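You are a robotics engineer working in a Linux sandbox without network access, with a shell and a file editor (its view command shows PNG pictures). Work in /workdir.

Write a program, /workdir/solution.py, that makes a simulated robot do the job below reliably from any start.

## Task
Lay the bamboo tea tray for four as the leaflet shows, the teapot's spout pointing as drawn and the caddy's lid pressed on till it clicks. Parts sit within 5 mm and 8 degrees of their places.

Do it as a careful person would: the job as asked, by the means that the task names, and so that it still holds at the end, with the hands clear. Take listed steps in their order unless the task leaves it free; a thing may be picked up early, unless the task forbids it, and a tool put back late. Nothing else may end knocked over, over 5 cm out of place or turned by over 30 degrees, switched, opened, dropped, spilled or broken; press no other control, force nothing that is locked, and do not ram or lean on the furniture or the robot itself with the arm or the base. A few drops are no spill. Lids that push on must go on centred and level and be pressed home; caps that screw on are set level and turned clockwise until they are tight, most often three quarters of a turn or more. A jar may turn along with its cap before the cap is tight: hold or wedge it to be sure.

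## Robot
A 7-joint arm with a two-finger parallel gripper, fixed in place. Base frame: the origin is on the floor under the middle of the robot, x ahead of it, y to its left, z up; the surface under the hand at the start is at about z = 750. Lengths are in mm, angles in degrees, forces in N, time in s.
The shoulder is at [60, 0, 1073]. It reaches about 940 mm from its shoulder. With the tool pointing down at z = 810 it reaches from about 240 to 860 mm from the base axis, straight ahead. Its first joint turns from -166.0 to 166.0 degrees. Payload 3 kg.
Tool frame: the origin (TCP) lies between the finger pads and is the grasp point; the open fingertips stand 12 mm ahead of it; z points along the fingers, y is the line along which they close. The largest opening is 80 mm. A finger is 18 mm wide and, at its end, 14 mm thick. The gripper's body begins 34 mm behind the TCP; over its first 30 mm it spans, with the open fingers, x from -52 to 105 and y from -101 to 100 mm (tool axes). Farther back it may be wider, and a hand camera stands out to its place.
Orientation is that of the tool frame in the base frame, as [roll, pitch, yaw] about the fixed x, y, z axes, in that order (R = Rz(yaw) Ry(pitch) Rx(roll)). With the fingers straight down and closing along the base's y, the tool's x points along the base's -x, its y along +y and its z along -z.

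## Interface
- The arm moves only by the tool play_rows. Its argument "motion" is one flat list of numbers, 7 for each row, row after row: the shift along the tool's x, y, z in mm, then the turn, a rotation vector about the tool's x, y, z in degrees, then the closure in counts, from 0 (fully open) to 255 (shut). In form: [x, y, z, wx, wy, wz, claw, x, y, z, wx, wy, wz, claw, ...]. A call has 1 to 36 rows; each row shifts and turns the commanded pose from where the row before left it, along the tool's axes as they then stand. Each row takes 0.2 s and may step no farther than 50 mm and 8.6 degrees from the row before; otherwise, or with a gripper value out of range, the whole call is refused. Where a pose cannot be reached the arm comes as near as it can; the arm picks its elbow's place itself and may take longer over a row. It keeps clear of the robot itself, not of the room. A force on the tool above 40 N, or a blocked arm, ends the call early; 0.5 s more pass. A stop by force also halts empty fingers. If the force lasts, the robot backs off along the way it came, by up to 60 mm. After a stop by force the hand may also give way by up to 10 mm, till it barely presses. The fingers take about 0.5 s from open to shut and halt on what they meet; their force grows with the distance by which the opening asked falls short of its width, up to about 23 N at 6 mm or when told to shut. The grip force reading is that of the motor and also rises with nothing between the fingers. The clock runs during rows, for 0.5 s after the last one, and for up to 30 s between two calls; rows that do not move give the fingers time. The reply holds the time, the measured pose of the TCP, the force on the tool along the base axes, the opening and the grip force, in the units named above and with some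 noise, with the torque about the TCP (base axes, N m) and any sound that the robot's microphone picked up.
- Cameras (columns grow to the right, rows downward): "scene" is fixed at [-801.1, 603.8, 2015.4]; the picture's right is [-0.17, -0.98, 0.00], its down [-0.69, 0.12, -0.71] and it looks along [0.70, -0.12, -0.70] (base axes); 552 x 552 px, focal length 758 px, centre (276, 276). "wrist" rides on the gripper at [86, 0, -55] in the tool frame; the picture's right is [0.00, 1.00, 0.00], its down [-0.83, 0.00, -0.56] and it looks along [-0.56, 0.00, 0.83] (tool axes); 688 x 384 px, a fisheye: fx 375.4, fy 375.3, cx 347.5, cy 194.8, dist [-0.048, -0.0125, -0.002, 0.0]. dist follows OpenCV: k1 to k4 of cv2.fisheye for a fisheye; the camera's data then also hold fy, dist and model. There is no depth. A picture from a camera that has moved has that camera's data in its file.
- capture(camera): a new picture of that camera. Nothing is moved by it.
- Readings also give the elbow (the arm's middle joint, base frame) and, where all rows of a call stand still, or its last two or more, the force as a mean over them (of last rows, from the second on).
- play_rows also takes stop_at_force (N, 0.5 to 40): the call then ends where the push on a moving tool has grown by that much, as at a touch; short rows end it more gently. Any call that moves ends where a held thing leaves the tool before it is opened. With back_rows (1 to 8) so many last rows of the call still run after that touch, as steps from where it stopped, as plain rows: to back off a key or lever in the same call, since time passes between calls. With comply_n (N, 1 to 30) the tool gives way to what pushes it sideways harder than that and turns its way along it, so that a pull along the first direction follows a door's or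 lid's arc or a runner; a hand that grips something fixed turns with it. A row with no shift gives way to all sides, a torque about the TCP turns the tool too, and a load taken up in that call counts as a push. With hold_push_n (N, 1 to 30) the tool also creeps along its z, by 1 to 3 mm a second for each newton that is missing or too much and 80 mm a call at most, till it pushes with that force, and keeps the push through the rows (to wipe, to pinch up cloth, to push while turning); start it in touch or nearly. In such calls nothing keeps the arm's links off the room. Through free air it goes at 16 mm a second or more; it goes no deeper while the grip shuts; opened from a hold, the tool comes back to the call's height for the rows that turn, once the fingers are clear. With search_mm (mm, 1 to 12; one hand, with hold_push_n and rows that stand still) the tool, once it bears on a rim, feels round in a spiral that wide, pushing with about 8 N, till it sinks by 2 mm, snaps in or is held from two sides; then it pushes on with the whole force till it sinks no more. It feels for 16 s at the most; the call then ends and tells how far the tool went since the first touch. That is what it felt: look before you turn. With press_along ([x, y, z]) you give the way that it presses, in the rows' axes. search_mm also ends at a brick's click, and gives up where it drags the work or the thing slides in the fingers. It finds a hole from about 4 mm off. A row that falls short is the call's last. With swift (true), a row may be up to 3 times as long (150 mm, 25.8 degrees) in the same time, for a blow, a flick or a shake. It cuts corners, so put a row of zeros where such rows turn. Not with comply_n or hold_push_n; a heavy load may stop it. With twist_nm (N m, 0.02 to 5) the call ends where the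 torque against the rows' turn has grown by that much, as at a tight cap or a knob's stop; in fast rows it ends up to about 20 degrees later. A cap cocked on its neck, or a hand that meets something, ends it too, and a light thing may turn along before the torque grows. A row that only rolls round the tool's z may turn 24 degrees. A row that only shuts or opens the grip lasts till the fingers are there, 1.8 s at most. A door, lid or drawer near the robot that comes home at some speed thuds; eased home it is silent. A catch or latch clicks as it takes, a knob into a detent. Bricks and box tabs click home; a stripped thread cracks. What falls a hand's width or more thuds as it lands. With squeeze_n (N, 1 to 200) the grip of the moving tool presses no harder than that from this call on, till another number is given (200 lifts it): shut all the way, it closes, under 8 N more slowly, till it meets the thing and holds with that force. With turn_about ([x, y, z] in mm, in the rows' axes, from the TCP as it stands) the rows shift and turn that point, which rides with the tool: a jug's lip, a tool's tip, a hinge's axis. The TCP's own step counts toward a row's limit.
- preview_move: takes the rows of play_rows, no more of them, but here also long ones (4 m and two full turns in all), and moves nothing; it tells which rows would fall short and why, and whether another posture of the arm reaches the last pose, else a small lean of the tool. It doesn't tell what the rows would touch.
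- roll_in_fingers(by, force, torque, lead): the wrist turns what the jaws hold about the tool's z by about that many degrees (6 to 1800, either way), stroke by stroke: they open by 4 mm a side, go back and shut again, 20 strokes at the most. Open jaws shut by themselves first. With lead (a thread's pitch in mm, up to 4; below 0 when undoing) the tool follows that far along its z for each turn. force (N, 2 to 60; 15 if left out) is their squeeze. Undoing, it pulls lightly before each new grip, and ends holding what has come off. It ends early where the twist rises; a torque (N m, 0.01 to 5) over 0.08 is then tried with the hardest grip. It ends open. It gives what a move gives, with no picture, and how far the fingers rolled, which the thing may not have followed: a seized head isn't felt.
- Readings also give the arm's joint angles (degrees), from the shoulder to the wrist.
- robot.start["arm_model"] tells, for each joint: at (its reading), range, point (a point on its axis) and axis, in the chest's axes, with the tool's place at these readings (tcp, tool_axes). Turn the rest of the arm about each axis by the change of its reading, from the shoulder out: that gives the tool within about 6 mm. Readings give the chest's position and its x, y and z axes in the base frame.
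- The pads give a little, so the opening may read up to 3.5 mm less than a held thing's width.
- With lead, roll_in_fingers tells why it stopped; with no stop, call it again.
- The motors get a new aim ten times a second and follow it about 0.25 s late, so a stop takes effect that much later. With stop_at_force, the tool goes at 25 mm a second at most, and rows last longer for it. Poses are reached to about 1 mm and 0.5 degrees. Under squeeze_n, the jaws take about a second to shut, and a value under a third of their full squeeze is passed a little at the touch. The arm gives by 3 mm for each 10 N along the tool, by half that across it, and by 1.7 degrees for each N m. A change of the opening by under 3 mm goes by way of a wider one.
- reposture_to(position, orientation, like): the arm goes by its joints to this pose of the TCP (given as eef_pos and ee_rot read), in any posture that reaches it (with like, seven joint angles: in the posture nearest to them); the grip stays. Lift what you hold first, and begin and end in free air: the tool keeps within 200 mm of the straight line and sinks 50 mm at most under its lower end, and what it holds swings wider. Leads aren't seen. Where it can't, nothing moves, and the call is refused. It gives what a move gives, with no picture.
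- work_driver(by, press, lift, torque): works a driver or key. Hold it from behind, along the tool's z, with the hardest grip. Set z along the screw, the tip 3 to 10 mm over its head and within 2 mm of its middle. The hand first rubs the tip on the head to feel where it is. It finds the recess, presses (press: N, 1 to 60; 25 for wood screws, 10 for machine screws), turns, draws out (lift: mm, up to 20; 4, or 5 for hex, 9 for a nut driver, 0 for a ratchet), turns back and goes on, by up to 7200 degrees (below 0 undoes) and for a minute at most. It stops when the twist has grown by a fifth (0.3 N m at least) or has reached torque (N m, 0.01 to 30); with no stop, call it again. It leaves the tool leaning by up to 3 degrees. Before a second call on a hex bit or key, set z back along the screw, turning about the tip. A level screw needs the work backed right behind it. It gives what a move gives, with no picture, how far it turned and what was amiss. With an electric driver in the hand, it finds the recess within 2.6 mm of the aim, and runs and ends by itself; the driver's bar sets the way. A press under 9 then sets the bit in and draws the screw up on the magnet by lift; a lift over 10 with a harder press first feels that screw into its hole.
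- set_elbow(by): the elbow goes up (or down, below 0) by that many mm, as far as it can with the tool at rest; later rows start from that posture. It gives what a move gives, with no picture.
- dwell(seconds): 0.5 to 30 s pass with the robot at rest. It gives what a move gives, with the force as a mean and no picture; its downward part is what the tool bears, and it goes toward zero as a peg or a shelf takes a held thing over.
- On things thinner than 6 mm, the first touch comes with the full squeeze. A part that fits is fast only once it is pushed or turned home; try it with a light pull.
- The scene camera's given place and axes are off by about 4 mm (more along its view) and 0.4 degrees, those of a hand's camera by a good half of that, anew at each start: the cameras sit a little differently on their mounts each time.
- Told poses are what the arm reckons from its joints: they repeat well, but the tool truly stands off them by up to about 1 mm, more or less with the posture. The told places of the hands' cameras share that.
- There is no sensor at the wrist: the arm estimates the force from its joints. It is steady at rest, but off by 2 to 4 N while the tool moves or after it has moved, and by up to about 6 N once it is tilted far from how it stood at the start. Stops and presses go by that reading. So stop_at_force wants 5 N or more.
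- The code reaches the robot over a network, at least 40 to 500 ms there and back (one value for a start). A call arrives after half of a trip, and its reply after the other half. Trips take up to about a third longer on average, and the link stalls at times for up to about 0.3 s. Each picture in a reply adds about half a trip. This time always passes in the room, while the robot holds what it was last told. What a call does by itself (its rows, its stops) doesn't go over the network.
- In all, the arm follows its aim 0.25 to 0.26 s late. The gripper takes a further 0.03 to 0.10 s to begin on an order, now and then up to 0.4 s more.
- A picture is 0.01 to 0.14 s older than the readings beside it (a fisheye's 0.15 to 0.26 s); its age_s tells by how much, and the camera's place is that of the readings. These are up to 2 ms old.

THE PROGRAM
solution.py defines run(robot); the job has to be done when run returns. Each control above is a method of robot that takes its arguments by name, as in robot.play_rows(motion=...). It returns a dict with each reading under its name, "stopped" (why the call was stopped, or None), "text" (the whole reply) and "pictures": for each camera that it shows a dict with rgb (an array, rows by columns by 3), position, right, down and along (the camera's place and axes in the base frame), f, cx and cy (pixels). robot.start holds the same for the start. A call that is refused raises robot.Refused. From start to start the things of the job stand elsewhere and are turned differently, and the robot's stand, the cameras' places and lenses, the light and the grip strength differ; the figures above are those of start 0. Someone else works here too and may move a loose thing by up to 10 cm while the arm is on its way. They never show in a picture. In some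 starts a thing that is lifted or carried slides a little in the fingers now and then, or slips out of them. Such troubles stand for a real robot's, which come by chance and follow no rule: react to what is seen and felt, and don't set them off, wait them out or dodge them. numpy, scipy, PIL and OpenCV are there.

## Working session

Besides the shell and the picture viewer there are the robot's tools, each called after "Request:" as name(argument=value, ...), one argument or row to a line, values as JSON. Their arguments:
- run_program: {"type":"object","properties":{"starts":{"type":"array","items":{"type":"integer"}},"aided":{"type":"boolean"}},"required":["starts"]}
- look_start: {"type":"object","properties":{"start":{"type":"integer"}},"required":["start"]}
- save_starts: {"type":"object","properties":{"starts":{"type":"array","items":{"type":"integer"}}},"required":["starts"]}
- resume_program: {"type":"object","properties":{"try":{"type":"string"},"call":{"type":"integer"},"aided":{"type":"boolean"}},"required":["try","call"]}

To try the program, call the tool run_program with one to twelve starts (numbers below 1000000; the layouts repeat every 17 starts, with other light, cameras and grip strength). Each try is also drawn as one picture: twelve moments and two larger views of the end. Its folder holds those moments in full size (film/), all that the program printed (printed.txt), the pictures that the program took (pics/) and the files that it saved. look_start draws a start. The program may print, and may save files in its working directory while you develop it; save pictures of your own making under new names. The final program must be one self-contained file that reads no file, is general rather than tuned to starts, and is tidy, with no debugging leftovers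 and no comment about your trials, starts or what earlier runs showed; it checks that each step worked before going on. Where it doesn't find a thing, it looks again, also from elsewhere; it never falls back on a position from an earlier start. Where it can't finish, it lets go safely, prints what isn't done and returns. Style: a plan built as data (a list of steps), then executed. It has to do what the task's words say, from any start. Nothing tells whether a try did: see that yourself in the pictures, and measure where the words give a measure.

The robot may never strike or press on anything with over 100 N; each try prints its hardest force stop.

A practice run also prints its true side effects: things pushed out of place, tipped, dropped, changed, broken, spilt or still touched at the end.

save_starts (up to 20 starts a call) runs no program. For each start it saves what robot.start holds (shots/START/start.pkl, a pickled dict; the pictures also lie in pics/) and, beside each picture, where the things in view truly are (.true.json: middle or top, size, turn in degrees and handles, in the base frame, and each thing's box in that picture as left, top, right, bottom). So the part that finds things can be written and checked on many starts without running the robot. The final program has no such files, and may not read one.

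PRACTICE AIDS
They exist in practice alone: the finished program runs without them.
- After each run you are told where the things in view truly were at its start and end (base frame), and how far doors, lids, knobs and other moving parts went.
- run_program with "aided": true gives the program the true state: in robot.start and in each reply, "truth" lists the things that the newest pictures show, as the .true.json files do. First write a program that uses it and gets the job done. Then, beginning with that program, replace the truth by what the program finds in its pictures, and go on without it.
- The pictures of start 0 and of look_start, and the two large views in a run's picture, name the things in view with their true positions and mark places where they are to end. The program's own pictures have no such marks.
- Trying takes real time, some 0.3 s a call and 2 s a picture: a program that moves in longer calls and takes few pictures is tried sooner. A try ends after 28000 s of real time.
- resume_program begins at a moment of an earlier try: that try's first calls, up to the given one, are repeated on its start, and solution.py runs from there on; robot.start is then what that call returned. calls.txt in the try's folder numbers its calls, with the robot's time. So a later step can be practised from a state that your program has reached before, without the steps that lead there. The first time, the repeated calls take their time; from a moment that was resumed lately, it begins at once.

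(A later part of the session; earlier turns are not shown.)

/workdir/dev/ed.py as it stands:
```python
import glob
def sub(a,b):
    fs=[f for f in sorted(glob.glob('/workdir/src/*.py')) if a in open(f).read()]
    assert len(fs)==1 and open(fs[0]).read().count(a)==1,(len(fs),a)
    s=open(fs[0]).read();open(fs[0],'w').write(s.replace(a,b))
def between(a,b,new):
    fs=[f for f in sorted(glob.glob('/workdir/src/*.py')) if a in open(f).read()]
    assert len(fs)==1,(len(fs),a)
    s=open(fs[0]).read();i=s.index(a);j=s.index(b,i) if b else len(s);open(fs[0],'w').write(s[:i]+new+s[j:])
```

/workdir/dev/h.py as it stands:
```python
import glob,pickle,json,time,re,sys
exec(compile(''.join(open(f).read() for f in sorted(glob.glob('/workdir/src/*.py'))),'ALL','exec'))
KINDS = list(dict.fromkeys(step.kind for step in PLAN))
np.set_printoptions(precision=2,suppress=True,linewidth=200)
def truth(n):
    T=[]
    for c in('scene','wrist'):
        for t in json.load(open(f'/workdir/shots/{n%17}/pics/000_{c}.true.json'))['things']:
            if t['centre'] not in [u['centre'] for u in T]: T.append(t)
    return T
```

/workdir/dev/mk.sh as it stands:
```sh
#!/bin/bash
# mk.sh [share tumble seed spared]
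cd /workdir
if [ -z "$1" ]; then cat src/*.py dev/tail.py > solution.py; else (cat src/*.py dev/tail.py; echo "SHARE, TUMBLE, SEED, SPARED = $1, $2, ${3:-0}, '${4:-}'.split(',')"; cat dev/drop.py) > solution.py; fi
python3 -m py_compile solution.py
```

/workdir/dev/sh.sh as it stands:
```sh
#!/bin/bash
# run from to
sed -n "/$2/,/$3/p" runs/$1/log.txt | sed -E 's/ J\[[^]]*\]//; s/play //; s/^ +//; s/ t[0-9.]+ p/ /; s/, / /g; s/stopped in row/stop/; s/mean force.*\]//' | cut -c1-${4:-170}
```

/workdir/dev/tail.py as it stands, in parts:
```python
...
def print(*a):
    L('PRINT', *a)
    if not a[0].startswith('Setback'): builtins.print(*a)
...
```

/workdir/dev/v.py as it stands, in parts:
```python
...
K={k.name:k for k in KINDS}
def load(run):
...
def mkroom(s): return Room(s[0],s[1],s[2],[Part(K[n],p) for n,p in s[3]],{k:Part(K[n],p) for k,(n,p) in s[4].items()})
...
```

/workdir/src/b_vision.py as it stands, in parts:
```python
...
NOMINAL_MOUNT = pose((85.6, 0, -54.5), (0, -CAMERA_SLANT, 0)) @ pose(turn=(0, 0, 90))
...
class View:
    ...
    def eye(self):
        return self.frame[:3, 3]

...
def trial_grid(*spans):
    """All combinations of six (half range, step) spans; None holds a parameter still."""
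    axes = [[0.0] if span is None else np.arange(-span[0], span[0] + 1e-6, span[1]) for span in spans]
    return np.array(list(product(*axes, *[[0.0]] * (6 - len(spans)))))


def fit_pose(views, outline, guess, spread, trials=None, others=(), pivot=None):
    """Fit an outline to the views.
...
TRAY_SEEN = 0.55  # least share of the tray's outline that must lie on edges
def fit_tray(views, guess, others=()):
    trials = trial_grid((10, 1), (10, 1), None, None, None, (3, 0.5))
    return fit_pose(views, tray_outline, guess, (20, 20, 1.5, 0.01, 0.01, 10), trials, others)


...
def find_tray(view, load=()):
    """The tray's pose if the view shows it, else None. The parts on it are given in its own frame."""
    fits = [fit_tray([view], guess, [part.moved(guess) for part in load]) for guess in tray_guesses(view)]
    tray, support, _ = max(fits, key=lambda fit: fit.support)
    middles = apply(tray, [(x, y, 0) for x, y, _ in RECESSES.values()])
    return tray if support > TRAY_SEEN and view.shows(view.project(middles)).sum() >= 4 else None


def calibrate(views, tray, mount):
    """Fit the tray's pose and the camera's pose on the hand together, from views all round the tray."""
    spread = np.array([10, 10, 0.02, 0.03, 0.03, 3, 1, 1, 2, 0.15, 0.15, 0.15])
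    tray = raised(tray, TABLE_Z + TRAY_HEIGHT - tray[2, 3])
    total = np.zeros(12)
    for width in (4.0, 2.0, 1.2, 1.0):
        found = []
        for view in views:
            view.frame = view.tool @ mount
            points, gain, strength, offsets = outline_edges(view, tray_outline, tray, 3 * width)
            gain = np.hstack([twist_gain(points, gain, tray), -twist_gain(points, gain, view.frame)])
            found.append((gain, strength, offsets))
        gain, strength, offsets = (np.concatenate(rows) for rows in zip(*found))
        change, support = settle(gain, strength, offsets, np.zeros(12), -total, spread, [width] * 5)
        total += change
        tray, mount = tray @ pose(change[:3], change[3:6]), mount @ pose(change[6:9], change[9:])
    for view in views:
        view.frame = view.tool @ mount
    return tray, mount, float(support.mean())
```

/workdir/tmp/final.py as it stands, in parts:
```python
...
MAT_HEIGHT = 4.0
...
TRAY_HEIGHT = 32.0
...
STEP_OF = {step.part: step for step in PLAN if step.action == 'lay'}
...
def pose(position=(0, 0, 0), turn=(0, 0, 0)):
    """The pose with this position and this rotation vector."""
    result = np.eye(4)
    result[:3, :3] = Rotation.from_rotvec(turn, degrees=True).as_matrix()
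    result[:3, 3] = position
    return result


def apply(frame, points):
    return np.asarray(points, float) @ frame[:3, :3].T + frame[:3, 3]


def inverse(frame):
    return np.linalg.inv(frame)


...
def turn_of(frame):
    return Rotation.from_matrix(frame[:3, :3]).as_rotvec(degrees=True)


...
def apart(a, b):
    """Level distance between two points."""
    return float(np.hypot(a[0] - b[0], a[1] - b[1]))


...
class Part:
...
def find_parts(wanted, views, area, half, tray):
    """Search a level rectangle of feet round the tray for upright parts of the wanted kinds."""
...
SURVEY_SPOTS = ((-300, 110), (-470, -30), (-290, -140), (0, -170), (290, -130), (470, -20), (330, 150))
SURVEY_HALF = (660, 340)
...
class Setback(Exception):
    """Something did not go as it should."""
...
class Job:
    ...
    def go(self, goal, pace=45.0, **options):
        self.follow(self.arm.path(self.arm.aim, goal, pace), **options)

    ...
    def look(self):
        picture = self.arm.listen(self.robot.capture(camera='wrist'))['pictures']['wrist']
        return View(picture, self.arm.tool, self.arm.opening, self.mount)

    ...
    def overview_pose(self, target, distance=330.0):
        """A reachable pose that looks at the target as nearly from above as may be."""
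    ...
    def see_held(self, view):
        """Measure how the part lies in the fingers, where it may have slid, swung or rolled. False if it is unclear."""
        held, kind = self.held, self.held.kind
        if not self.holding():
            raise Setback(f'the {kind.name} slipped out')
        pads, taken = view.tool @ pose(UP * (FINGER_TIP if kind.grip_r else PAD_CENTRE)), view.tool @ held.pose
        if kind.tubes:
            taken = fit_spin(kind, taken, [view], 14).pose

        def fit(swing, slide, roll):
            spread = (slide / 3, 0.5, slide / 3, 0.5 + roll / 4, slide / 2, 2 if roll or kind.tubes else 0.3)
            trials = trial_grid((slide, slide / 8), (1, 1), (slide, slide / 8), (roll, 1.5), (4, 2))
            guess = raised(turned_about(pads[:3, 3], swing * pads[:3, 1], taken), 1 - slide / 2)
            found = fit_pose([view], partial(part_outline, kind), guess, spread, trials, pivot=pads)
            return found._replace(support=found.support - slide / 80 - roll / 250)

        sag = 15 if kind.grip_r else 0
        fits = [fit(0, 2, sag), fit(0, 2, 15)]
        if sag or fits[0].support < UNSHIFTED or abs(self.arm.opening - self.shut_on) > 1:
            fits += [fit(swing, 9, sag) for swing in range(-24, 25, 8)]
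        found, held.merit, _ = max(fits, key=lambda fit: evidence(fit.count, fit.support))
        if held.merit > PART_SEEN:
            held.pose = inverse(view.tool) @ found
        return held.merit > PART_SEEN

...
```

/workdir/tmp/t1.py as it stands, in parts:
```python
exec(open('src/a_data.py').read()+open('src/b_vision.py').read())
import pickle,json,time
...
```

```bash
cd /workdir; python3 dev/sum.py runs/017_* -q | grep -v "tray is laid\|mats 2 16" | cut -c1-200 | head -70; grep -c "heard: snap" runs/017*/log.txt | tr '\n' ' '; grep -h "heard" runs/01[267]*/log.txt | sed 's/.*heard/heard/' | sort | uniq -c; cat runs/017_start200/printed.txt | head -5 | cut -c1-200
```

```text
== runs/017_start200
== runs/017_start201
== runs/017_start202
== runs/017_start203
== runs/017_start204
  fit pot dish v[13] merit 0.13 at [151.2 366.5 750 ] d[2 -1.4 -0 ] [0 0 0]
Setback: the pot dish has just been moved.
  fit pot dish v[16, 17, 18] merit 0.14 at [149.8 368 750 ] d[0.6 0.1 -0 ] [-0 -0 -0]
  examined pot dish m0.58 e154 [190 376 758] l0 TRUE set()
== runs/017_start205
== runs/017_start206
  teapot #54 play n24 t96.6 p[442.1, 449.0, 826.2] F[2.1, 0.0, 1.1] o0.0 g15.8 stopped in row 8: the held thing left the tool
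  examined teapot m0.62 e263 [479 495 783] l0 TRUE set()
  fit teapot lid v[34] merit -0.18 at [480.1 366.6 754 ] d[-2.5 -1.4 0 ] [0 -0 0]
Setback: the teapot lid has just been moved.
  fit teapot lid v[37, 38, 39] merit -0.15 at [478.4 363.2 754 ] d[-4.2 -4.8 0 ] [-0 0 0]
  examined teapot lid m0.53 e80 [399 378 770] l0 TRUE set()
== runs/017_start207
  fit pot dish v[12] merit 0.54 at [421.1 334.6 754 ] d[-4.9 -3 -0 ] [-0 -0 0]
  TRAY moved True 15 [-2.1 -2.6 -0.5][0 -0 0]
  fit teapot v[17] merit 0.50 at [492.2 594.7 750 ] d[-2.7 -4.1 0 ] [-0 0 -0.2]
  TRAY moved True 31 [0.3 4.1 0.5][-0 -0 0]
  fit caddy lid v[37] merit 0.67 at [744.2 422 750 ] d[1.4 3.1 -0 ] [-0 0 -0]
  TRAY moved True 39 [-0.3 1.9 0.3][-0 0 -0.3]
  TRAY moved True 47 [2.3 -2.5 0.6][-0 -0 -0.2]
  fit coaster v[49] merit 0.63 at [400.7 -36.7 750 ] d[2.8 -1.1 0 ] [0 -0 0]
  TRAY moved True 51 [0.5 2.5 0.1][-0 -0 -0]
  fit coaster v[53] merit 0.68 at [492.3 -190.8 754 ] d[4 0.6 0 ] [0 -0 0]
  TRAY moved True 55 [0.4 2.5 0.6][-0 0 -0]
  fit green cup v[61] merit 0.55 at [821.1 -383.8 750 ] d[2.6 1.8 -0 ] [-0 0 0]
  TRAY moved True 63 [-0.6 -3.6 0.9][-0 -0 0.2]
  TRAY moved True 67 [0.5 1.6 0.8][0 -0 0.1]
  TRAY moved True 71 [0.4 1.8 0.5][0 -0 -0]
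  fit yellow cup v[73] merit 0.67 at [583 -166.1 754 ] d[4.7 1.4 0 ] [-0 -0 0]
  TRAY moved True 75 [0.6 1.7 0.3][-0 -0 -0.1]
  TRAY moved True 78 [-0 -3.1 0.6][-0 -0 0]
  fit yellow cup v[77, 78] merit 0.65 at [533.3 -39.9 787.5] d[2.8 -0.1 0 ] [0 0 -0]
  TRAY moved True 79 [0.8 3.7 -0.1][-0 -0 -0.3]
  fit blue cup v[77, 78] merit 0.51 at [534.8 42.5 787.4] d[-3.2 0.9 -0 ] [0 -0 -0]
  TRAY moved True 80 [0 -1.7 -0.1][-0 -0 0.1]
  fit caddy lid v[77, 78] merit 0.46 at [644.4 -41 831.5] d[-0.2 3 -0 ] [0 -0 -0]
  TRAY moved True 81 [-2.1 1.5 0.2][-0 -0 0]
  fit teapot lid v[77, 78] merit 0.37 at [649.3 175.1 843.1] d[-3.3 -0.6 -0 ] [-0 0 -0]
  TRAY moved True 82 [0.2 -5.1 0.1][0 -0 0]
== runs/017_start208
== runs/017_start209
== runs/017_start210
  TRAY moved True 67 [-1.2 -1 -0.3][0 -0 0.1]
== runs/017_start211
  caddy held v31 merit 0.36 foot d[-2.1 0.1 12.2] turn [0.1 -6.8 -0 ] o45.6
  caddy held v32 merit 0.73 foot d[2.6 -0 7.3] turn [0 6.7 0 ] o45.6
  pitcher #135 play n23 t273.6 p[554.0, 326.4, 832.1] F[3.0, 0.3, 0.5] o0.0 g18.8 stopped in row 8: the held thing left the tool
  examined pitcher m0.56 e129 [617 396 785] l0 TRUE set()
runs/017_start200/log.txt:1 runs/017_start201/log.txt:1 runs/017_start202/log.txt:1 runs/017_start203/log.txt:1 runs/017_start204/log.txt:1 runs/017_start205/log.txt:1 runs/017_start206/log.txt:1 runs/017_start207/log.txt:1 runs/017_start208/log.txt:1 runs/017_start209/log.txt:1 runs/017_start210/log.txt:1 runs/017_start211/log.txt:1       3 heard: snap
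      4 heard: snap stopped in row 17: TOUCH
      6 heard: snap stopped in row 18: TOUCH
      8 heard: snap stopped in row 19: TOUCH
      8 heard: snap stopped in row 20: TOUCH
The tray is laid for four.
```

```bash
cd /workdir && cat > tmp/s24.py <<'EOF'
exec(open('/workdir/dev/v.py').read())
for run in sorted(glob.glob('runs/01[267]_start*')):
    view,fits,looks=load(run);l=looks[20];p=l['pic']
    C=np.eye(4);C[:3,:3]=np.array([p['right'],p['down'],p['along']]).T;C[:3,3]=p['position']
    told=inverse(NOMINAL_MOUNT)@inverse(l['tool'])@C;m=inverse(NOMINAL_MOUNT)@l['mount']
    print(run[9:],'told',told[:3,3].round(1),turn_of(told).round(2),'fit',m[:3,3].round(1),turn_of(m).round(2),p['f'],p['cx'],p['cy'],open(run+'/log.txt').read().count('TRAY moved'))
EOF
python3 tmp/s24.py | sed -E 's/ +/ /g'; head -14 runs/017_start207/log.txt | cut -c1-170
```

```text
start14 told [ 0.9 -0.4 1. ] [-0.06 -0.1 0.05] fit [1.6 2. 2.8] [-0.17 0.01 -0.12] 375.4 347.5 194.8 0
start15 told [0.3 0. 1.1] [0.04 0.06 0.07] fit [-0.6 0.8 1. ] [-0.09 -0.02 -0.16] 375.4 347.5 194.8 0
start16 told [-0.6 -1. 0.2] [-0.09 0.04 -0.11] fit [-1.2 0.9 -1.9] [-0.2 0.4 -0.06] 375.4 347.5 194.8 0
start3 told [-0.8 -0.2 0.9] [ 0.06 0.04 -0.07] fit [ 1.4 1.6 -1. ] [-0. -0.07 -0.02] 375.4 347.5 194.8 0
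start4 told [-0.6 -0.8 0.5] [-0.01 0.02 0.11] fit [ 1.2 -1. 1.5] [-0.25 0.14 -0.23] 375.4 347.5 194.8 0
start5 told [-0.5 -1. 0.3] [-0.06 -0.02 0.05] fit [ 0.3 -1.3 2.6] [ 0.06 -0.07 0.13] 375.4 347.5 194.8 0
start7 told [ 0.5 -0. 1. ] [-0.12 0.05 0.04] fit [-1. 1.6 -5.2] [-0.02 0.1 -0.05] 375.4 347.5 194.8 0
start8 told [ 0.5 -0.1 1.1] [-0.05 0.04 0.01] fit [-2.1 0.1 1.8] [-0.3 -0.16 0.06] 375.4 347.5 194.8 1
start102 told [-0.7 -0.5 0.9] [ 0.01 0.03 -0.03] fit [-0.3 0.8 -3.8] [-0.05 0.27 0.05] 375.4 347.5 194.8 0
start103 told [-0.4 -0.2 1. ] [-0.04 -0.08 -0.05] fit [ 0.4 -1. 0.3] [-0.1 0.54 -0.01] 375.4 347.5 194.8 0
start104 told [0.4 0.2 1.6] [-0.1 0.03 -0.12] fit [ 2.1 1.1 -0.2] [-0.15 0.08 0.12] 375.4 347.5 194.8 0
start108 told [ 0.8 -0.5 1. ] [-0.09 0.05 0.02] fit [ 0. 1.5 -0.5] [-0.26 -0.06 -0.16] 375.4 347.5 194.8 0
start111 told [-0.2 -1.5 0.5] [-0.04 0.01 0.02] fit [ 1.7 0. -2.1] [-0.05 0.4 -0.11] 375.4 347.5 194.8 0
start112 told [-0.6 -0.2 1.2] [-0.09 -0.02 -0.07] fit [-1.1 1.5 2.7] [-0.01 -0.06 -0.07] 375.4 347.5 194.8 0
start113 told [-0. -1.1 0.1] [-0.02 -0.01 -0.01] fit [-0.7 0.7 0.4] [-0.1 0.4 -0.39] 375.4 347.5 194.8 1
start114 told [ 1. -0.8 0.8] [-0.03 -0. -0.08] fit [2. 0.9 4.8] [-0.08 0.24 -0.09] 375.4 347.5 194.8 0
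start115 told [ 0.8 -0.5 0.9] [-0.02 0.08 0.04] fit [-0.8 -0.4 1.5] [-0.17 0.17 -0.01] 375.4 347.5 194.8 0
start200 told [ 0.1 -0.9 1.3] [ 0.02 0.03 -0.12] fit [-0.8 2.7 2.1] [-0.08 0.12 -0.07] 375.4 347.5 194.8 0
start201 told [ 0.9 -1.1 0.8] [-0.03 -0.02 0.09] fit [ 2.8 0.1 -0.9] [-0.02 0.23 -0.02] 375.4 347.5 194.8 0
start202 told [0.1 0. 1.1] [-0.06 0.06 0.02] fit [ 2.1 1.8 -1.5] [-0.19 -0.07 -0.16] 375.4 347.5 194.8 0
start203 told [-0.5 -0.4 1.4] [-0.03 -0.06 -0.01] fit [ 1.5 -0.8 -1.8] [-0.12 0.37 -0.14] 375.4 347.5 194.8 0
start204 told [ 1.2 -0.9 0.8] [ 0. 0.02 -0.03] fit [-2. -0.1 -2.2] [-0.09 0.09 -0.12] 375.4 347.5 194.8 0
start205 told [-1. -0.7 0.9] [-0.03 -0.02 0.02] fit [-2. 0.5 2.7] [-0.05 0.17 0.02] 375.4 347.5 194.8 0
start206 told [-0.2 -0.9 0.4] [-0. 0.09 -0.01] fit [-0.4 0.9 -4.5] [-0. 0.25 -0.08] 375.4 347.5 194.8 0
start207 told [ 0.7 -1. 0.5] [-0.03 -0. -0.01] fit [2.1 0.8 0.3] [ 0.19 -0.46 0.26] 375.4 347.5 194.8 15
start208 told [ 0.6 -1.4 0.7] [-0.09 -0.09 0.08] fit [ 1.5 -1.6 -0.5] [-0.36 0.17 0.14] 375.4 347.5 194.8 0
start209 told [0.4 0.2 1.1] [ 0.03 0.06 -0.03] fit [1.1 0.8 1. ] [ 0.14 -0.06 0.01] 375.4 347.5 194.8 0
start210 told [-1.1 -0.7 0.8] [-0.02 0.1 0.11] fit [ 0.5 -1.7 4.1] [-0.3 0.01 -0.07] 375.4 347.5 194.8 1
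start211 told [ 0.4 -1.2 0.2] [0.01 0.09 0.05] fit [ 0.3 -1.5 -1.5] [-0.19 0.31 -0.17] 375.4 347.5 194.8 0
    #2 play n8 t3.0 p[573.8, 80.4, 1041.0] F[0.9, 2.2, 2.2] o80.0 g0.0 J[  1   6   9 114  -1  76   1] 
    #4 play n16 t7.1 p[573.4, 95.9, 924.7] F[0.9, 3.0, 2.3] o80.0 g0.0 J[  6   8   5 132  -1  40  87] 
    #6 play n15 t10.8 p[549.5, 76.1, 912.1] F[-0.9, 0.7, 0.4] o80.0 g0.1 J[  0   4   9 144  -2  24   2] 
    #8 play n15 t14.7 p[578.4, 65.5, 924.6] F[-0.7, 1.3, 1.1] o80.0 g0.0 J[ -6   8  13 132  -3  40 -85] 
    #10 play n15 t18.4 p[597.8, 84.0, 1029.9] F[0.0, -0.4, 0.3] o80.0 g0.0 J[  2  14   8 104  -2  82   1] 
    #11 play n10 t21.2 p[688.7, 351.2, 1004.9] F[1.5, 1.1, 0.8] o80.0 g0.0 J[ 19  39  15  71 -10  76   5] 
    #13 play n8 t23.6 p[551.1, 502.7, 1000.3] F[-0.1, 1.3, 2.3] o80.0 g0.1 J[ 29  33  21  84 -12  65   7] 
    #15 play n6 t25.6 p[492.0, 388.8, 1009.1] F[-0.4, 2.0, 0.4] o80.0 g0.2 J[24 22 21 96 -7 83  5] 
    #17 play n10 t28.4 p[451.2, 92.5, 1008.6] F[-1.4, 3.1, 2.4] o80.0 g0.1 J[  6  -9   7 136   1  73  -1] 
    #19 play n10 t31.2 p[473.5, -212.9, 1008.0] F[-0.8, 2.2, 0.5] o80.0 g0.1 J[-14   2 -13 123   0  75   0] 
    #21 play n8 t33.6 p[571.2, -401.3, 1008.5] F[0.6, 0.9, 0.3] o80.0 g0.2 J[-26  36 -17  74   9  91  -5] 
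    #23 play n8 t36.0 p[712.0, -250.4, 1007.8] F[-0.5, 0.9, 1.6] o80.0 g0.0 J[-14  38 -11  71   6  82  -3] 
tray [601.7  78.7 782. ][ -0.    0.  -93.1] mount [2.1 0.8 0.3][ 0.2 -0.5  0.3] leaf [ 23. 191. -32.][59.2 11.5 19.9] mats 2 16 (0.35, 'teapot lid')
STEP pot dish call 24 cpu 11
```

```bash
cd /workdir && cat > tmp/s25.py <<'EOF'
exec(open('/workdir/dev/v.py').read())
run='runs/017_start207';view,fits,looks=load(run)
V=[view(i) for i in range(1,5)]
def reset():
    for v in V+[view(0)]: v.frame=v.tool@NOMINAL_MOUNT
reset();t0=fit_tray(V[:1],find_tray(view(0))).pose
for v in V: f=fit_tray([v],t0);print(f.pose[:3,3],turn_of(f.pose),f.support)
for x,y in product((0,-3,3),(0,-3,3)):
    m0=NOMINAL_MOUNT@pose((x,y,0));V[0].frame=V[0].tool@m0
    t,m,s=calibrate(V,fit_tray(V[:1],t0).pose,m0);m=inverse(NOMINAL_MOUNT)@m
    print(x,y,t[:3,3],turn_of(t),m[:3,3],turn_of(m),round(s,3))
EOF
python3 tmp/s25.py
```

```text
[602.56  79.81 782.69] [  0.     0.   -92.64] 0.8834128844806804
[601.34  78.97 782.15] [  0.    0.  -92.8] 0.865227169322495
[601.31  78.23 782.13] [  0.    0.  -92.7] 0.8611524877156319
[601.88  78.88 782.14] [  0.     0.   -92.69] 0.8812386506688905
0 0 [601.68  78.74 782.  ] [ -0.01   0.01 -93.13] [2.12 0.8  0.3 ] [ 0.19 -0.46  0.26] 0.821
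0 -3 [601.67  78.74 782.  ] [ -0.     0.01 -93.13] [2.12 0.62 0.31] [ 0.15 -0.46  0.26] 0.82
0 3 [601.68  78.75 782.  ] [ -0.01   0.01 -93.12] [2.12 0.98 0.29] [ 0.23 -0.45  0.25] 0.821
-3 0 [601.67  78.74 782.  ] [ -0.     0.01 -93.11] [1.95 0.8  0.29] [ 0.19 -0.42  0.25] 0.818
-3 -3 [601.67  78.74 782.  ] [ -0.     0.01 -93.12] [1.96 0.61 0.3 ] [ 0.15 -0.43  0.26] 0.817
-3 3 [601.68  78.75 782.  ] [ -0.01   0.01 -93.1 ] [1.95 0.98 0.28] [ 0.23 -0.42  0.25] 0.819
3 0 [601.68  78.74 782.  ] [ -0.01   0.01 -93.14] [2.28 0.79 0.3 ] [ 0.18 -0.49  0.26] 0.822
3 -3 [601.67  78.74 782.  ] [ -0.01   0.   -93.15] [2.28 0.61 0.31] [ 0.14 -0.49  0.27] 0.821
3 3 [601.68  78.75 782.  ] [ -0.01   0.01 -93.13] [2.27 0.98 0.29] [ 0.23 -0.48  0.26] 0.823
```

```bash
cd /workdir && cat > tmp/s26.py <<'EOF'
exec(open('/workdir/dev/v.py').read())
tot=[]
for run in sorted(glob.glob('runs/01[267]_start*')):
    view,fits,looks=load(run);R=pickle.load(open(run+'/rooms.pkl','rb'));room=mkroom(R[0][2])
    n=min(f[4][0] for f in fits)
    later=[f[4][0] for f in fits if f[0]=='check' and len(f[4])==1][:16]
    out=[];row=[]
    for ids in (range(n-11,n-7),range(n-11,n)):
        t,m,s=calibrate([view(i) for i in ids],room.tray,NOMINAL_MOUNT)
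        P=[];E=[]
        for i in later:
            v=view(i);v.frame=v.tool@m;f=fit_tray([v],t);P.append(f.pose[:3,3]-t[:3,3])
        d=inverse(NOMINAL_MOUNT)@m;e=np.sqrt((np.array(P)**2).mean(0));row.append([np.hypot(*e[:2]),e[2]])
        out.append(f'yaw {turn_of(t)[2]:.2f} s{s:.2f} xy {row[-1][0]:.2f} z {e[2]:.2f}')
    tot.append(row);print(run[14:],' | '.join(out))
print(np.mean(tot,0))
EOF
python3 tmp/s26.py
```

```text
14 yaw -44.99 s0.89 xy 0.33 z 0.21 | yaw -44.95 s0.88 xy 0.32 z 0.21
15 yaw -44.84 s0.88 xy 0.45 z 0.27 | yaw -45.06 s0.87 xy 0.17 z 0.36
16 yaw -44.90 s0.88 xy 0.26 z 0.23 | yaw -44.94 s0.88 xy 0.25 z 0.21
3 yaw -92.30 s0.87 xy 0.49 z 0.25 | yaw -92.13 s0.87 xy 0.32 z 0.20
4 yaw -89.78 s0.86 xy 0.64 z 0.35 | yaw -89.98 s0.84 xy 0.29 z 0.20
5 yaw -45.29 s0.90 xy 0.45 z 0.16 | yaw -45.10 s0.90 xy 0.33 z 0.16
7 yaw -89.88 s0.89 xy 0.45 z 0.21 | yaw -89.95 s0.89 xy 0.43 z 0.25
8 yaw -45.14 s0.87 xy 2.98 z 0.25 | yaw -45.01 s0.87 xy 3.03 z 0.18
102 yaw -44.94 s0.88 xy 0.43 z 0.20 | yaw -44.97 s0.86 xy 0.39 z 0.20
103 yaw -44.39 s0.87 xy 0.54 z 0.29 | yaw -44.50 s0.84 xy 0.40 z 0.23
104 yaw -90.60 s0.87 xy 0.36 z 0.16 | yaw -90.56 s0.85 xy 0.36 z 0.19
108 yaw -44.83 s0.87 xy 0.55 z 0.19 | yaw -45.01 s0.86 xy 0.25 z 0.20
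111 yaw -90.04 s0.88 xy 0.35 z 0.22 | yaw -90.11 s0.87 xy 0.25 z 0.38
112 yaw -44.82 s0.88 xy 0.52 z 0.24 | yaw -44.95 s0.88 xy 0.31 z 0.29
113 yaw -89.73 s0.88 xy 0.60 z 0.33 | yaw -89.96 s0.86 xy 0.26 z 0.38
114 yaw -43.79 s0.87 xy 0.39 z 0.22 | yaw -43.82 s0.86 xy 0.34 z 0.20
115 yaw -90.08 s0.88 xy 0.35 z 0.22 | yaw -90.00 s0.88 xy 0.31 z 0.19
200 yaw -89.90 s0.87 xy 0.41 z 0.19 | yaw -89.97 s0.88 xy 0.27 z 0.20
201 yaw -45.37 s0.88 xy 0.76 z 0.33 | yaw -45.08 s0.87 xy 0.42 z 0.20
202 yaw -44.97 s0.88 xy 0.29 z 0.28 | yaw -45.01 s0.85 xy 0.21 z 0.18
203 yaw -44.67 s0.89 xy 0.66 z 0.32 | yaw -44.99 s0.88 xy 0.24 z 0.30
204 yaw -44.71 s0.87 xy 0.75 z 0.18 | yaw -44.99 s0.86 xy 0.32 z 0.25
205 yaw -44.53 s0.89 xy 0.54 z 0.17 | yaw -44.60 s0.89 xy 0.48 z 0.21
206 yaw -90.59 s0.87 xy 0.37 z 0.26 | yaw -90.64 s0.87 xy 0.31 z 0.23
207 yaw -93.13 s0.82 xy 2.24 z 0.27 | yaw -92.33 s0.78 xy 0.87 z 0.35
208 yaw -90.08 s0.87 xy 0.39 z 0.18 | yaw -90.03 s0.88 xy 0.34 z 0.20
209 yaw -44.64 s0.87 xy 0.57 z 0.18 | yaw -44.83 s0.86 xy 0.30 z 0.35
210 yaw -44.83 s0.88 xy 0.72 z 0.17 | yaw -45.02 s0.87 xy 0.45 z 0.28
211 yaw -89.92 s0.86 xy 0.30 z 0.22 | yaw -89.95 s0.85 xy 0.26 z 0.31
[[0.62 0.23]
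 [0.43 0.24]]
```

```bash
cd /workdir && cat > tmp/s27.py <<'EOF'
exec(open('/workdir/dev/v.py').read())
src=open('src/b_vision.py').read();src=src[src.index('def calibrate'):]
exec(src.replace('1, 1, 2, 0.15, 0.15, 0.15','*SP'))
tot=[]
for run in sorted(glob.glob('runs/01[267]_start*')):
    if run.endswith('t8'): continue
    view,fits,looks=load(run);R=pickle.load(open(run+'/rooms.pkl','rb'));room=mkroom(R[0][2])
    n=min(f[4][0] for f in fits)
    later=[f[4][0] for f in fits if f[0]=='check' and len(f[4])==1][:16]
    out=[];row=[]
    for SP in ([1,1,2,.15,.15,.15],[2,2,3,.25,.25,.25],[2,2,3,.5,.5,.5]):
        t,m,s=calibrate([view(i) for i in range(n-11,n)],room.tray,NOMINAL_MOUNT)
        P=[];E=[]
        for i in later:
            v=view(i);v.frame=v.tool@m;f=fit_tray([v],t);P.append(f.pose[:3,3]-t[:3,3])
        d=inverse(NOMINAL_MOUNT)@m;e=np.sqrt((np.array(P)**2).mean(0));row.append([np.hypot(*e[:2]),e[2]])
        if '207' in run:
            print(f'yaw {turn_of(t)[2]:.2f} s{s:.2f} xy {row[-1][0]:.2f} z {e[2]:.2f}',d[:3,3],turn_of(d))
    if '207' in run:
        for i in range(n-11,n):
            f=fit_pose([view(i)],tray_outline,t,(20,20,20,2,2,10),trial_grid((4,1),(4,1)));d=inverse(t)@f.pose;print(i,d[:3,3],turn_of(d),round(f.support,2),f.count)
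    tot.append(row)
print(np.mean(tot,0).round(3)*10)
EOF
python3 tmp/s27.py
```

```text
yaw -92.33 s0.78 xy 0.87 z 0.35 [1.54 0.68 0.44] [ 0.16 -0.24 -0.4 ]
yaw -92.33 s0.78 xy 0.89 z 0.41 [1.65 0.8  0.41] [ 0.19 -0.26 -0.41]
yaw -92.33 s0.78 xy 0.90 z 0.43 [1.69 0.85 0.41] [ 0.2  -0.26 -0.41]
1 [-0.59  0.67  0.3 ] [-0.47 -0.21  0.  ] 0.89 310
2 [ 0.09  0.11 -0.02] [-0.49  0.24 -0.25] 0.87 236
3 [ 0.34 -0.2  -0.08] [-0.22 -0.32 -0.2 ] 0.88 287
4 [-0.08 -0.37  0.06] [ 0.52 -0.07 -0.18] 0.88 214
5 [ 0. -0.  0.] [-0. -0.  0.] 0.0 0
6 [ 0. -0.  0.] [-0. -0.  0.] 0.0 0
7 [ 0.13 -0.54  1.3 ] [-0.12 -0.36  0.07] 0.88 187
8 [-0.62 -0.23 -0.19] [-0.2  -0.18  0.08] 0.91 233
9 [-1.06  1.04 -1.69] [-0.33  0.07  0.22] 0.86 237
10 [-2.81  1.88 -3.57] [0.08 0.19 0.14] 0.92 27
11 [ 0.7   0.43 -0.01] [ 0.12 -0.47  0.05] 0.91 28
[[3.37 2.47]
 [3.38 2.51]
 [3.39 2.53]]
```

```bash
cd /workdir && cat > tmp/e5.py <<'EOF'
exec(open('/workdir/dev/ed.py').read())
between("        self.go(self.overview_pose(middle))\n","        area = tray @ pose((0, 20,",
'''        self.go(self.overview_pose(middle))
        tray = fit_tray(views[:1], tray).pose
        for x, y in SURVEY_SPOTS:
            self.go(self.overview_pose(apply(tray, (x, y, -20))), rest=True)
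            views.append(self.look())
        tray, mount, support = calibrate(views, tray, NOMINAL_MOUNT)
        if support < TRAY_SEEN:
            raise Setback('the pictures of the tray do not agree')
        self.mount = mount
''')
EOF
python3 tmp/e5.py; cat > tmp/s28.py <<'EOF'
exec(open('/workdir/dev/v.py').read())
out=[]
for run in sorted(glob.glob('runs/01[267]_start*')):
    view,fits,looks=load(run);R=pickle.load(open(run+'/rooms.pkl','rb'));room=mkroom(R[0][2])
    n=min(f[4][0] for f in fits);V=[view(i) for i in range(n-11,n)]
    t0,m0,s0=calibrate(V,room.tray,NOMINAL_MOUNT)
    V[0].frame=V[0].tool@NOMINAL_MOUNT
    t,m,s=calibrate(V,fit_tray(V[:1],room.tray).pose,NOMINAL_MOUNT)
    area = t @ pose((0, 20, MAT_HEIGHT / 2 - TRAY_HEIGHT))
    parts=find_parts([step.kind for step in STEP_OF.values()], V, area, SURVEY_HALF, t)
    worst=max(min(apart(p.foot,q.foot) for q in room.loose if q.kind is p.kind) for p in parts)
    out.append(f'{run[14:]}: {abs(t-t0).max():.1f} {abs(m-m0).max():.1f} {s-s0:+.2f} n{len(parts)} m{min(p.merit for p in parts):.2f} d{worst:.0f}')
print(' | '.join(out))
EOF
python3 tmp/s28.py; bash dev/sh.sh 017_start211 'STEP caddy call' 'STEP pitcher' 130 | head -40
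```

```text
14: 0.0 0.0 +0.00 n16 m0.46 d0 | 15: 0.0 0.0 +0.00 n16 m0.51 d1 | 16: 0.0 0.0 -0.00 n16 m0.54 d0 | 3: 0.0 0.0 +0.00 n16 m0.51 d1 | 4: 0.0 0.0 +0.00 n16 m0.44 d1 | 5: 0.0 0.0 -0.00 n16 m0.51 d2 | 7: 0.0 0.0 -0.00 n16 m0.54 d0 | 8: 0.0 0.0 +0.00 n16 m0.55 d1 | 102: 0.0 0.0 +0.00 n16 m0.49 d0 | 103: 0.0 0.0 +0.00 n16 m0.49 d0 | 104: 0.0 0.0 -0.00 n16 m0.45 d0 | 108: 0.0 0.0 +0.00 n16 m0.46 d1 | 111: 0.0 0.0 +0.00 n16 m0.44 d1 | 112: 0.0 0.0 -0.00 n16 m0.52 d1 | 113: 0.0 0.0 +0.00 n16 m0.49 d1 | 114: 0.0 0.0 -0.00 n16 m0.51 d0 | 115: 0.0 0.0 +0.00 n16 m0.48 d0 | 200: 0.0 0.0 +0.00 n16 m0.44 d1 | 201: 0.0 0.0 +0.00 n16 m0.51 d2 | 202: 0.0 0.0 +0.00 n16 m0.49 d0 | 203: 0.0 0.0 -0.00 n16 m0.52 d2 | 204: 0.0 0.0 -0.00 n16 m0.46 d2 | 205: 0.0 0.0 +0.00 n16 m0.57 d0 | 206: 0.0 0.0 +0.00 n16 m0.50 d0 | 207: 0.0 0.0 -0.00 n16 m0.44 d5 | 208: 0.0 0.0 -0.00 n16 m0.53 d0 | 209: 0.0 0.0 +0.00 n16 m0.50 d1 | 210: 0.0 0.0 +0.00 n16 m0.45 d1 | 211: 0.0 0.0 +0.00 n16 m0.46 d0
STEP caddy call 102 cpu 18
grip caddy l0 tilt 0 gap 47.1 stretch 592 twist -2 after 0
#103 n17 [658.3 -317.6 922.5] F[1.7 1.9 -1.8] o79.6 g0.2 
fit caddy v[29] merit 0.56 at [ 658.3 -318.   754. ] d[ 0.4 -0.2  0. ] [-0.  0.  0.]
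#105 n6 [658.2 -318.0 849.7] F[1.8 2.1 -2.1] o79.6 g0.1 
fit caddy v[30] merit 0.64 at [ 658.3 -317.9  754. ] d[-0.   0.1 -0. ] [-0. -0. -0.]
fit caddy v[29 30] merit 0.60 at [ 658.3 -317.9  754. ] d[ 0. -0. -0.] [-0. -0. -0.]
#107 n2 [658.2 -318.0 849.8] F[1.4 2.1 -2.0] o62.5 g0.1 
#108 n4 [658.4 -318.0 833.1] F[1.7 1.3 -0.8] o62.5 g0.1 
#109 n13 [658.4 -317.9 802.3] F[0.3 -0.5 -1.2] o62.5 g0.1 
#110 n2 [658.4 -317.9 802.2] F[0.5 -0.5 -1.1] o50.1 g26.0 
#111 n5 [658.8 -317.7 814.9] F[0.9 0.8 -1.5] o49.6 g24.8 
#112 n21 [629.3 -45.2 850.5] F[0.5 2.0 -2.1] o45.6 g25.0 
held v31 merit 0.36 foot d[-2.1  0.1 12.2] turn [ 0.1 -6.8 -0. ] o45.6
#114 n4 [633.7 -45.6 848.1] F[0.1 1.1 -1.9] o45.6 g25.2 
#115 n18 [633.8 -45.5 848.1] F[-0.1 1.5 -0.9] o45.6 g25.2 stop 6: TOUCH
short 9.9 calls 2
#116 n4 [634.2 -45.4 863.4] F[0.6 -0.4 -2.8] o45.6 g25.7 
held v32 merit 0.73 foot d[ 2.6 -0.   7.3] turn [0.  6.7 0. ] o45.6
#118 n4 [629.6 -45.3 855.5] F[0.5 0.9 -0.5] o45.6 g25.6 
#119 n18 [629.2 -45.9 845.9] F[0.1 -0.2 -0.6] o45.6 g25.2 stop 17: TOUCH
short 0.2 calls 2
#120 n1 [629.3 -45.9 845.9] F[0.4 -0.4 -0.9] o45.6 g25.6 
#121 n2 [629.3 -45.9 845.9] F[0.5 -0.3 -1.0] o59.5 g0.1 
#122 n5 [629.4 -45.5 860.1] F[2.0 0.2 -2.4] o59.5 g0.2 
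#123 n1 [628.9 -45.4 879.5] F[2.1 1.8 -1.4] o59.5 g0.1 
#124 n6 [628.3 -45.9 959.7] F[0.9 1.3 -3.4] o79.6 g0.0 
fit caddy v[33] merit 0.72 at [628.9 -46.  777.9] d[ 0.7 -0.4  0. ] [0. 0. 0.]
STEP pitcher call 125 cpu 19
```

```bash
cd /workdir && cat > tmp/e6.py <<'EOF'
exec(open('/workdir/dev/ed.py').read())
sub("            fits += [fit(swing, 9, sag) for swing in range(-24, 25, 8)]\n","            fits += [fit(swing, 9, sag) for swing in range(-24, 25, 8)] + [fit(0, 16, sag)]\n")
EOF
python3 tmp/e6.py; cat > tmp/s29.py <<'EOF'
exec(open('/workdir/dev/v.py').read())
from types import SimpleNamespace as NS
n=0;low=[]
for run in sorted(glob.glob('runs/01[26-9]_start*')):
    view,fits,looks=load(run)
    for k,(tag,name,guess,found,ids,others) in enumerate(fits):
        if tag=='held':
            v=view(ids[0]);j=Job.__new__(Job);j.held=Part(K[name],inverse(v.tool)@guess);j.arm=NS(opening=v.opening);j.shut_on=v.opening;j.grip=NS(width=K[name].width)
            j.see_held(v);new=v.tool@j.held.pose;n+=1;low.append((round(j.held.merit,2),name,run[14:]))
            if abs(new-found).max()>1.2: print(run[5:],name,v.id,f'{j.held.merit:.2f}',(new-guess)[:3,3].round(1),turn_of(inverse(guess)@new).round(1),'old',(found-guess)[:3,3].round(1))
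print(n,sorted(low)[:12])
EOF
python3 tmp/s29.py
```

```text
016_start113 teapot 20 0.58 [ 0.3 -0.1 -0.3] [ 0.2  0.2 -3.5] old [ 2.2 -2.8  0.2]
017_start211 caddy 31 0.44 [ -0.9  -0.  -19.6] [ 0.9  1.8 -0. ] old [  2.1   0.1 -12.2]
500 [(0.21, 'teapot', '8'), (0.42, 'teapot', '7'), (0.44, 'caddy', '211'), (0.45, 'pitcher', '111'), (0.45, 'teapot lid', '103'), (0.46, 'pot dish', '102'), (0.46, 'teapot', '108'), (0.46, 'teapot', '209'), (0.47, 'pitcher', '206'), (0.47, 'teapot', '113'), (0.47, 'teapot lid', '108'), (0.47, 'teapot lid', '4')]
```

```bash
cd /workdir && cat dev/drop.py; tail -30 runs/015_start43/solution.py | grep "^SHARE"; bash dev/mk.sh 0.3 0 7 && grep "^SHARE" solution.py
```

```text
# ======== practice only: let parts fall on purpose, to exercise the recovery
_travel = Job.travel; _dropped = set(); _rng = [None]
def travel(s, goal):
    if _rng[0] is None: _rng[0] = np.random.default_rng(int(abs(s.robot.start['pictures']['scene']['position'][0]) * 10) + SEED)
    rng = _rng[0]
    if s.held is None or s.held.kind in _dropped: return _travel(s, goal)
    _dropped.add(s.held.kind)
    if rng.random() > SHARE or s.held.kind.name in SPARED: return _travel(s, goal)
    way = choose_way(s.arm, s.room, s.held, goal); k = int(rng.integers(2, len(way)))
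    tumble = rng.random() < TUMBLE and not s.held.kind.grip_r and not s.held.kind.tubes
    if tumble: k = k // 2 + 1
    s.follow(way[:k])
    if tumble:
        s.go(raised(s.arm.aim, 45)); s.go(s.arm.aim @ pose(turn=(0, rng.uniform(35, 65), 0)))
    L('DROP', s.held.kind.name, 'tumble' * tumble, k, len(way), s.held.moved(s.arm.tool).middle)
    s.arm.fingers(min(s.grip.width + 25, 80)); s.go(raised(s.arm.aim, 40)); s.arm.fingers(0)
    raise Setback('dropped')
Job.travel = travel
SHARE, TUMBLE, SEED, SPARED = 0.3, 0.75, 2, 'caddy,pitcher,blue cup,white cup,green cup'.split(',')
SHARE, TUMBLE, SEED, SPARED = 0.3, 0, 7, ''.split(',')
```

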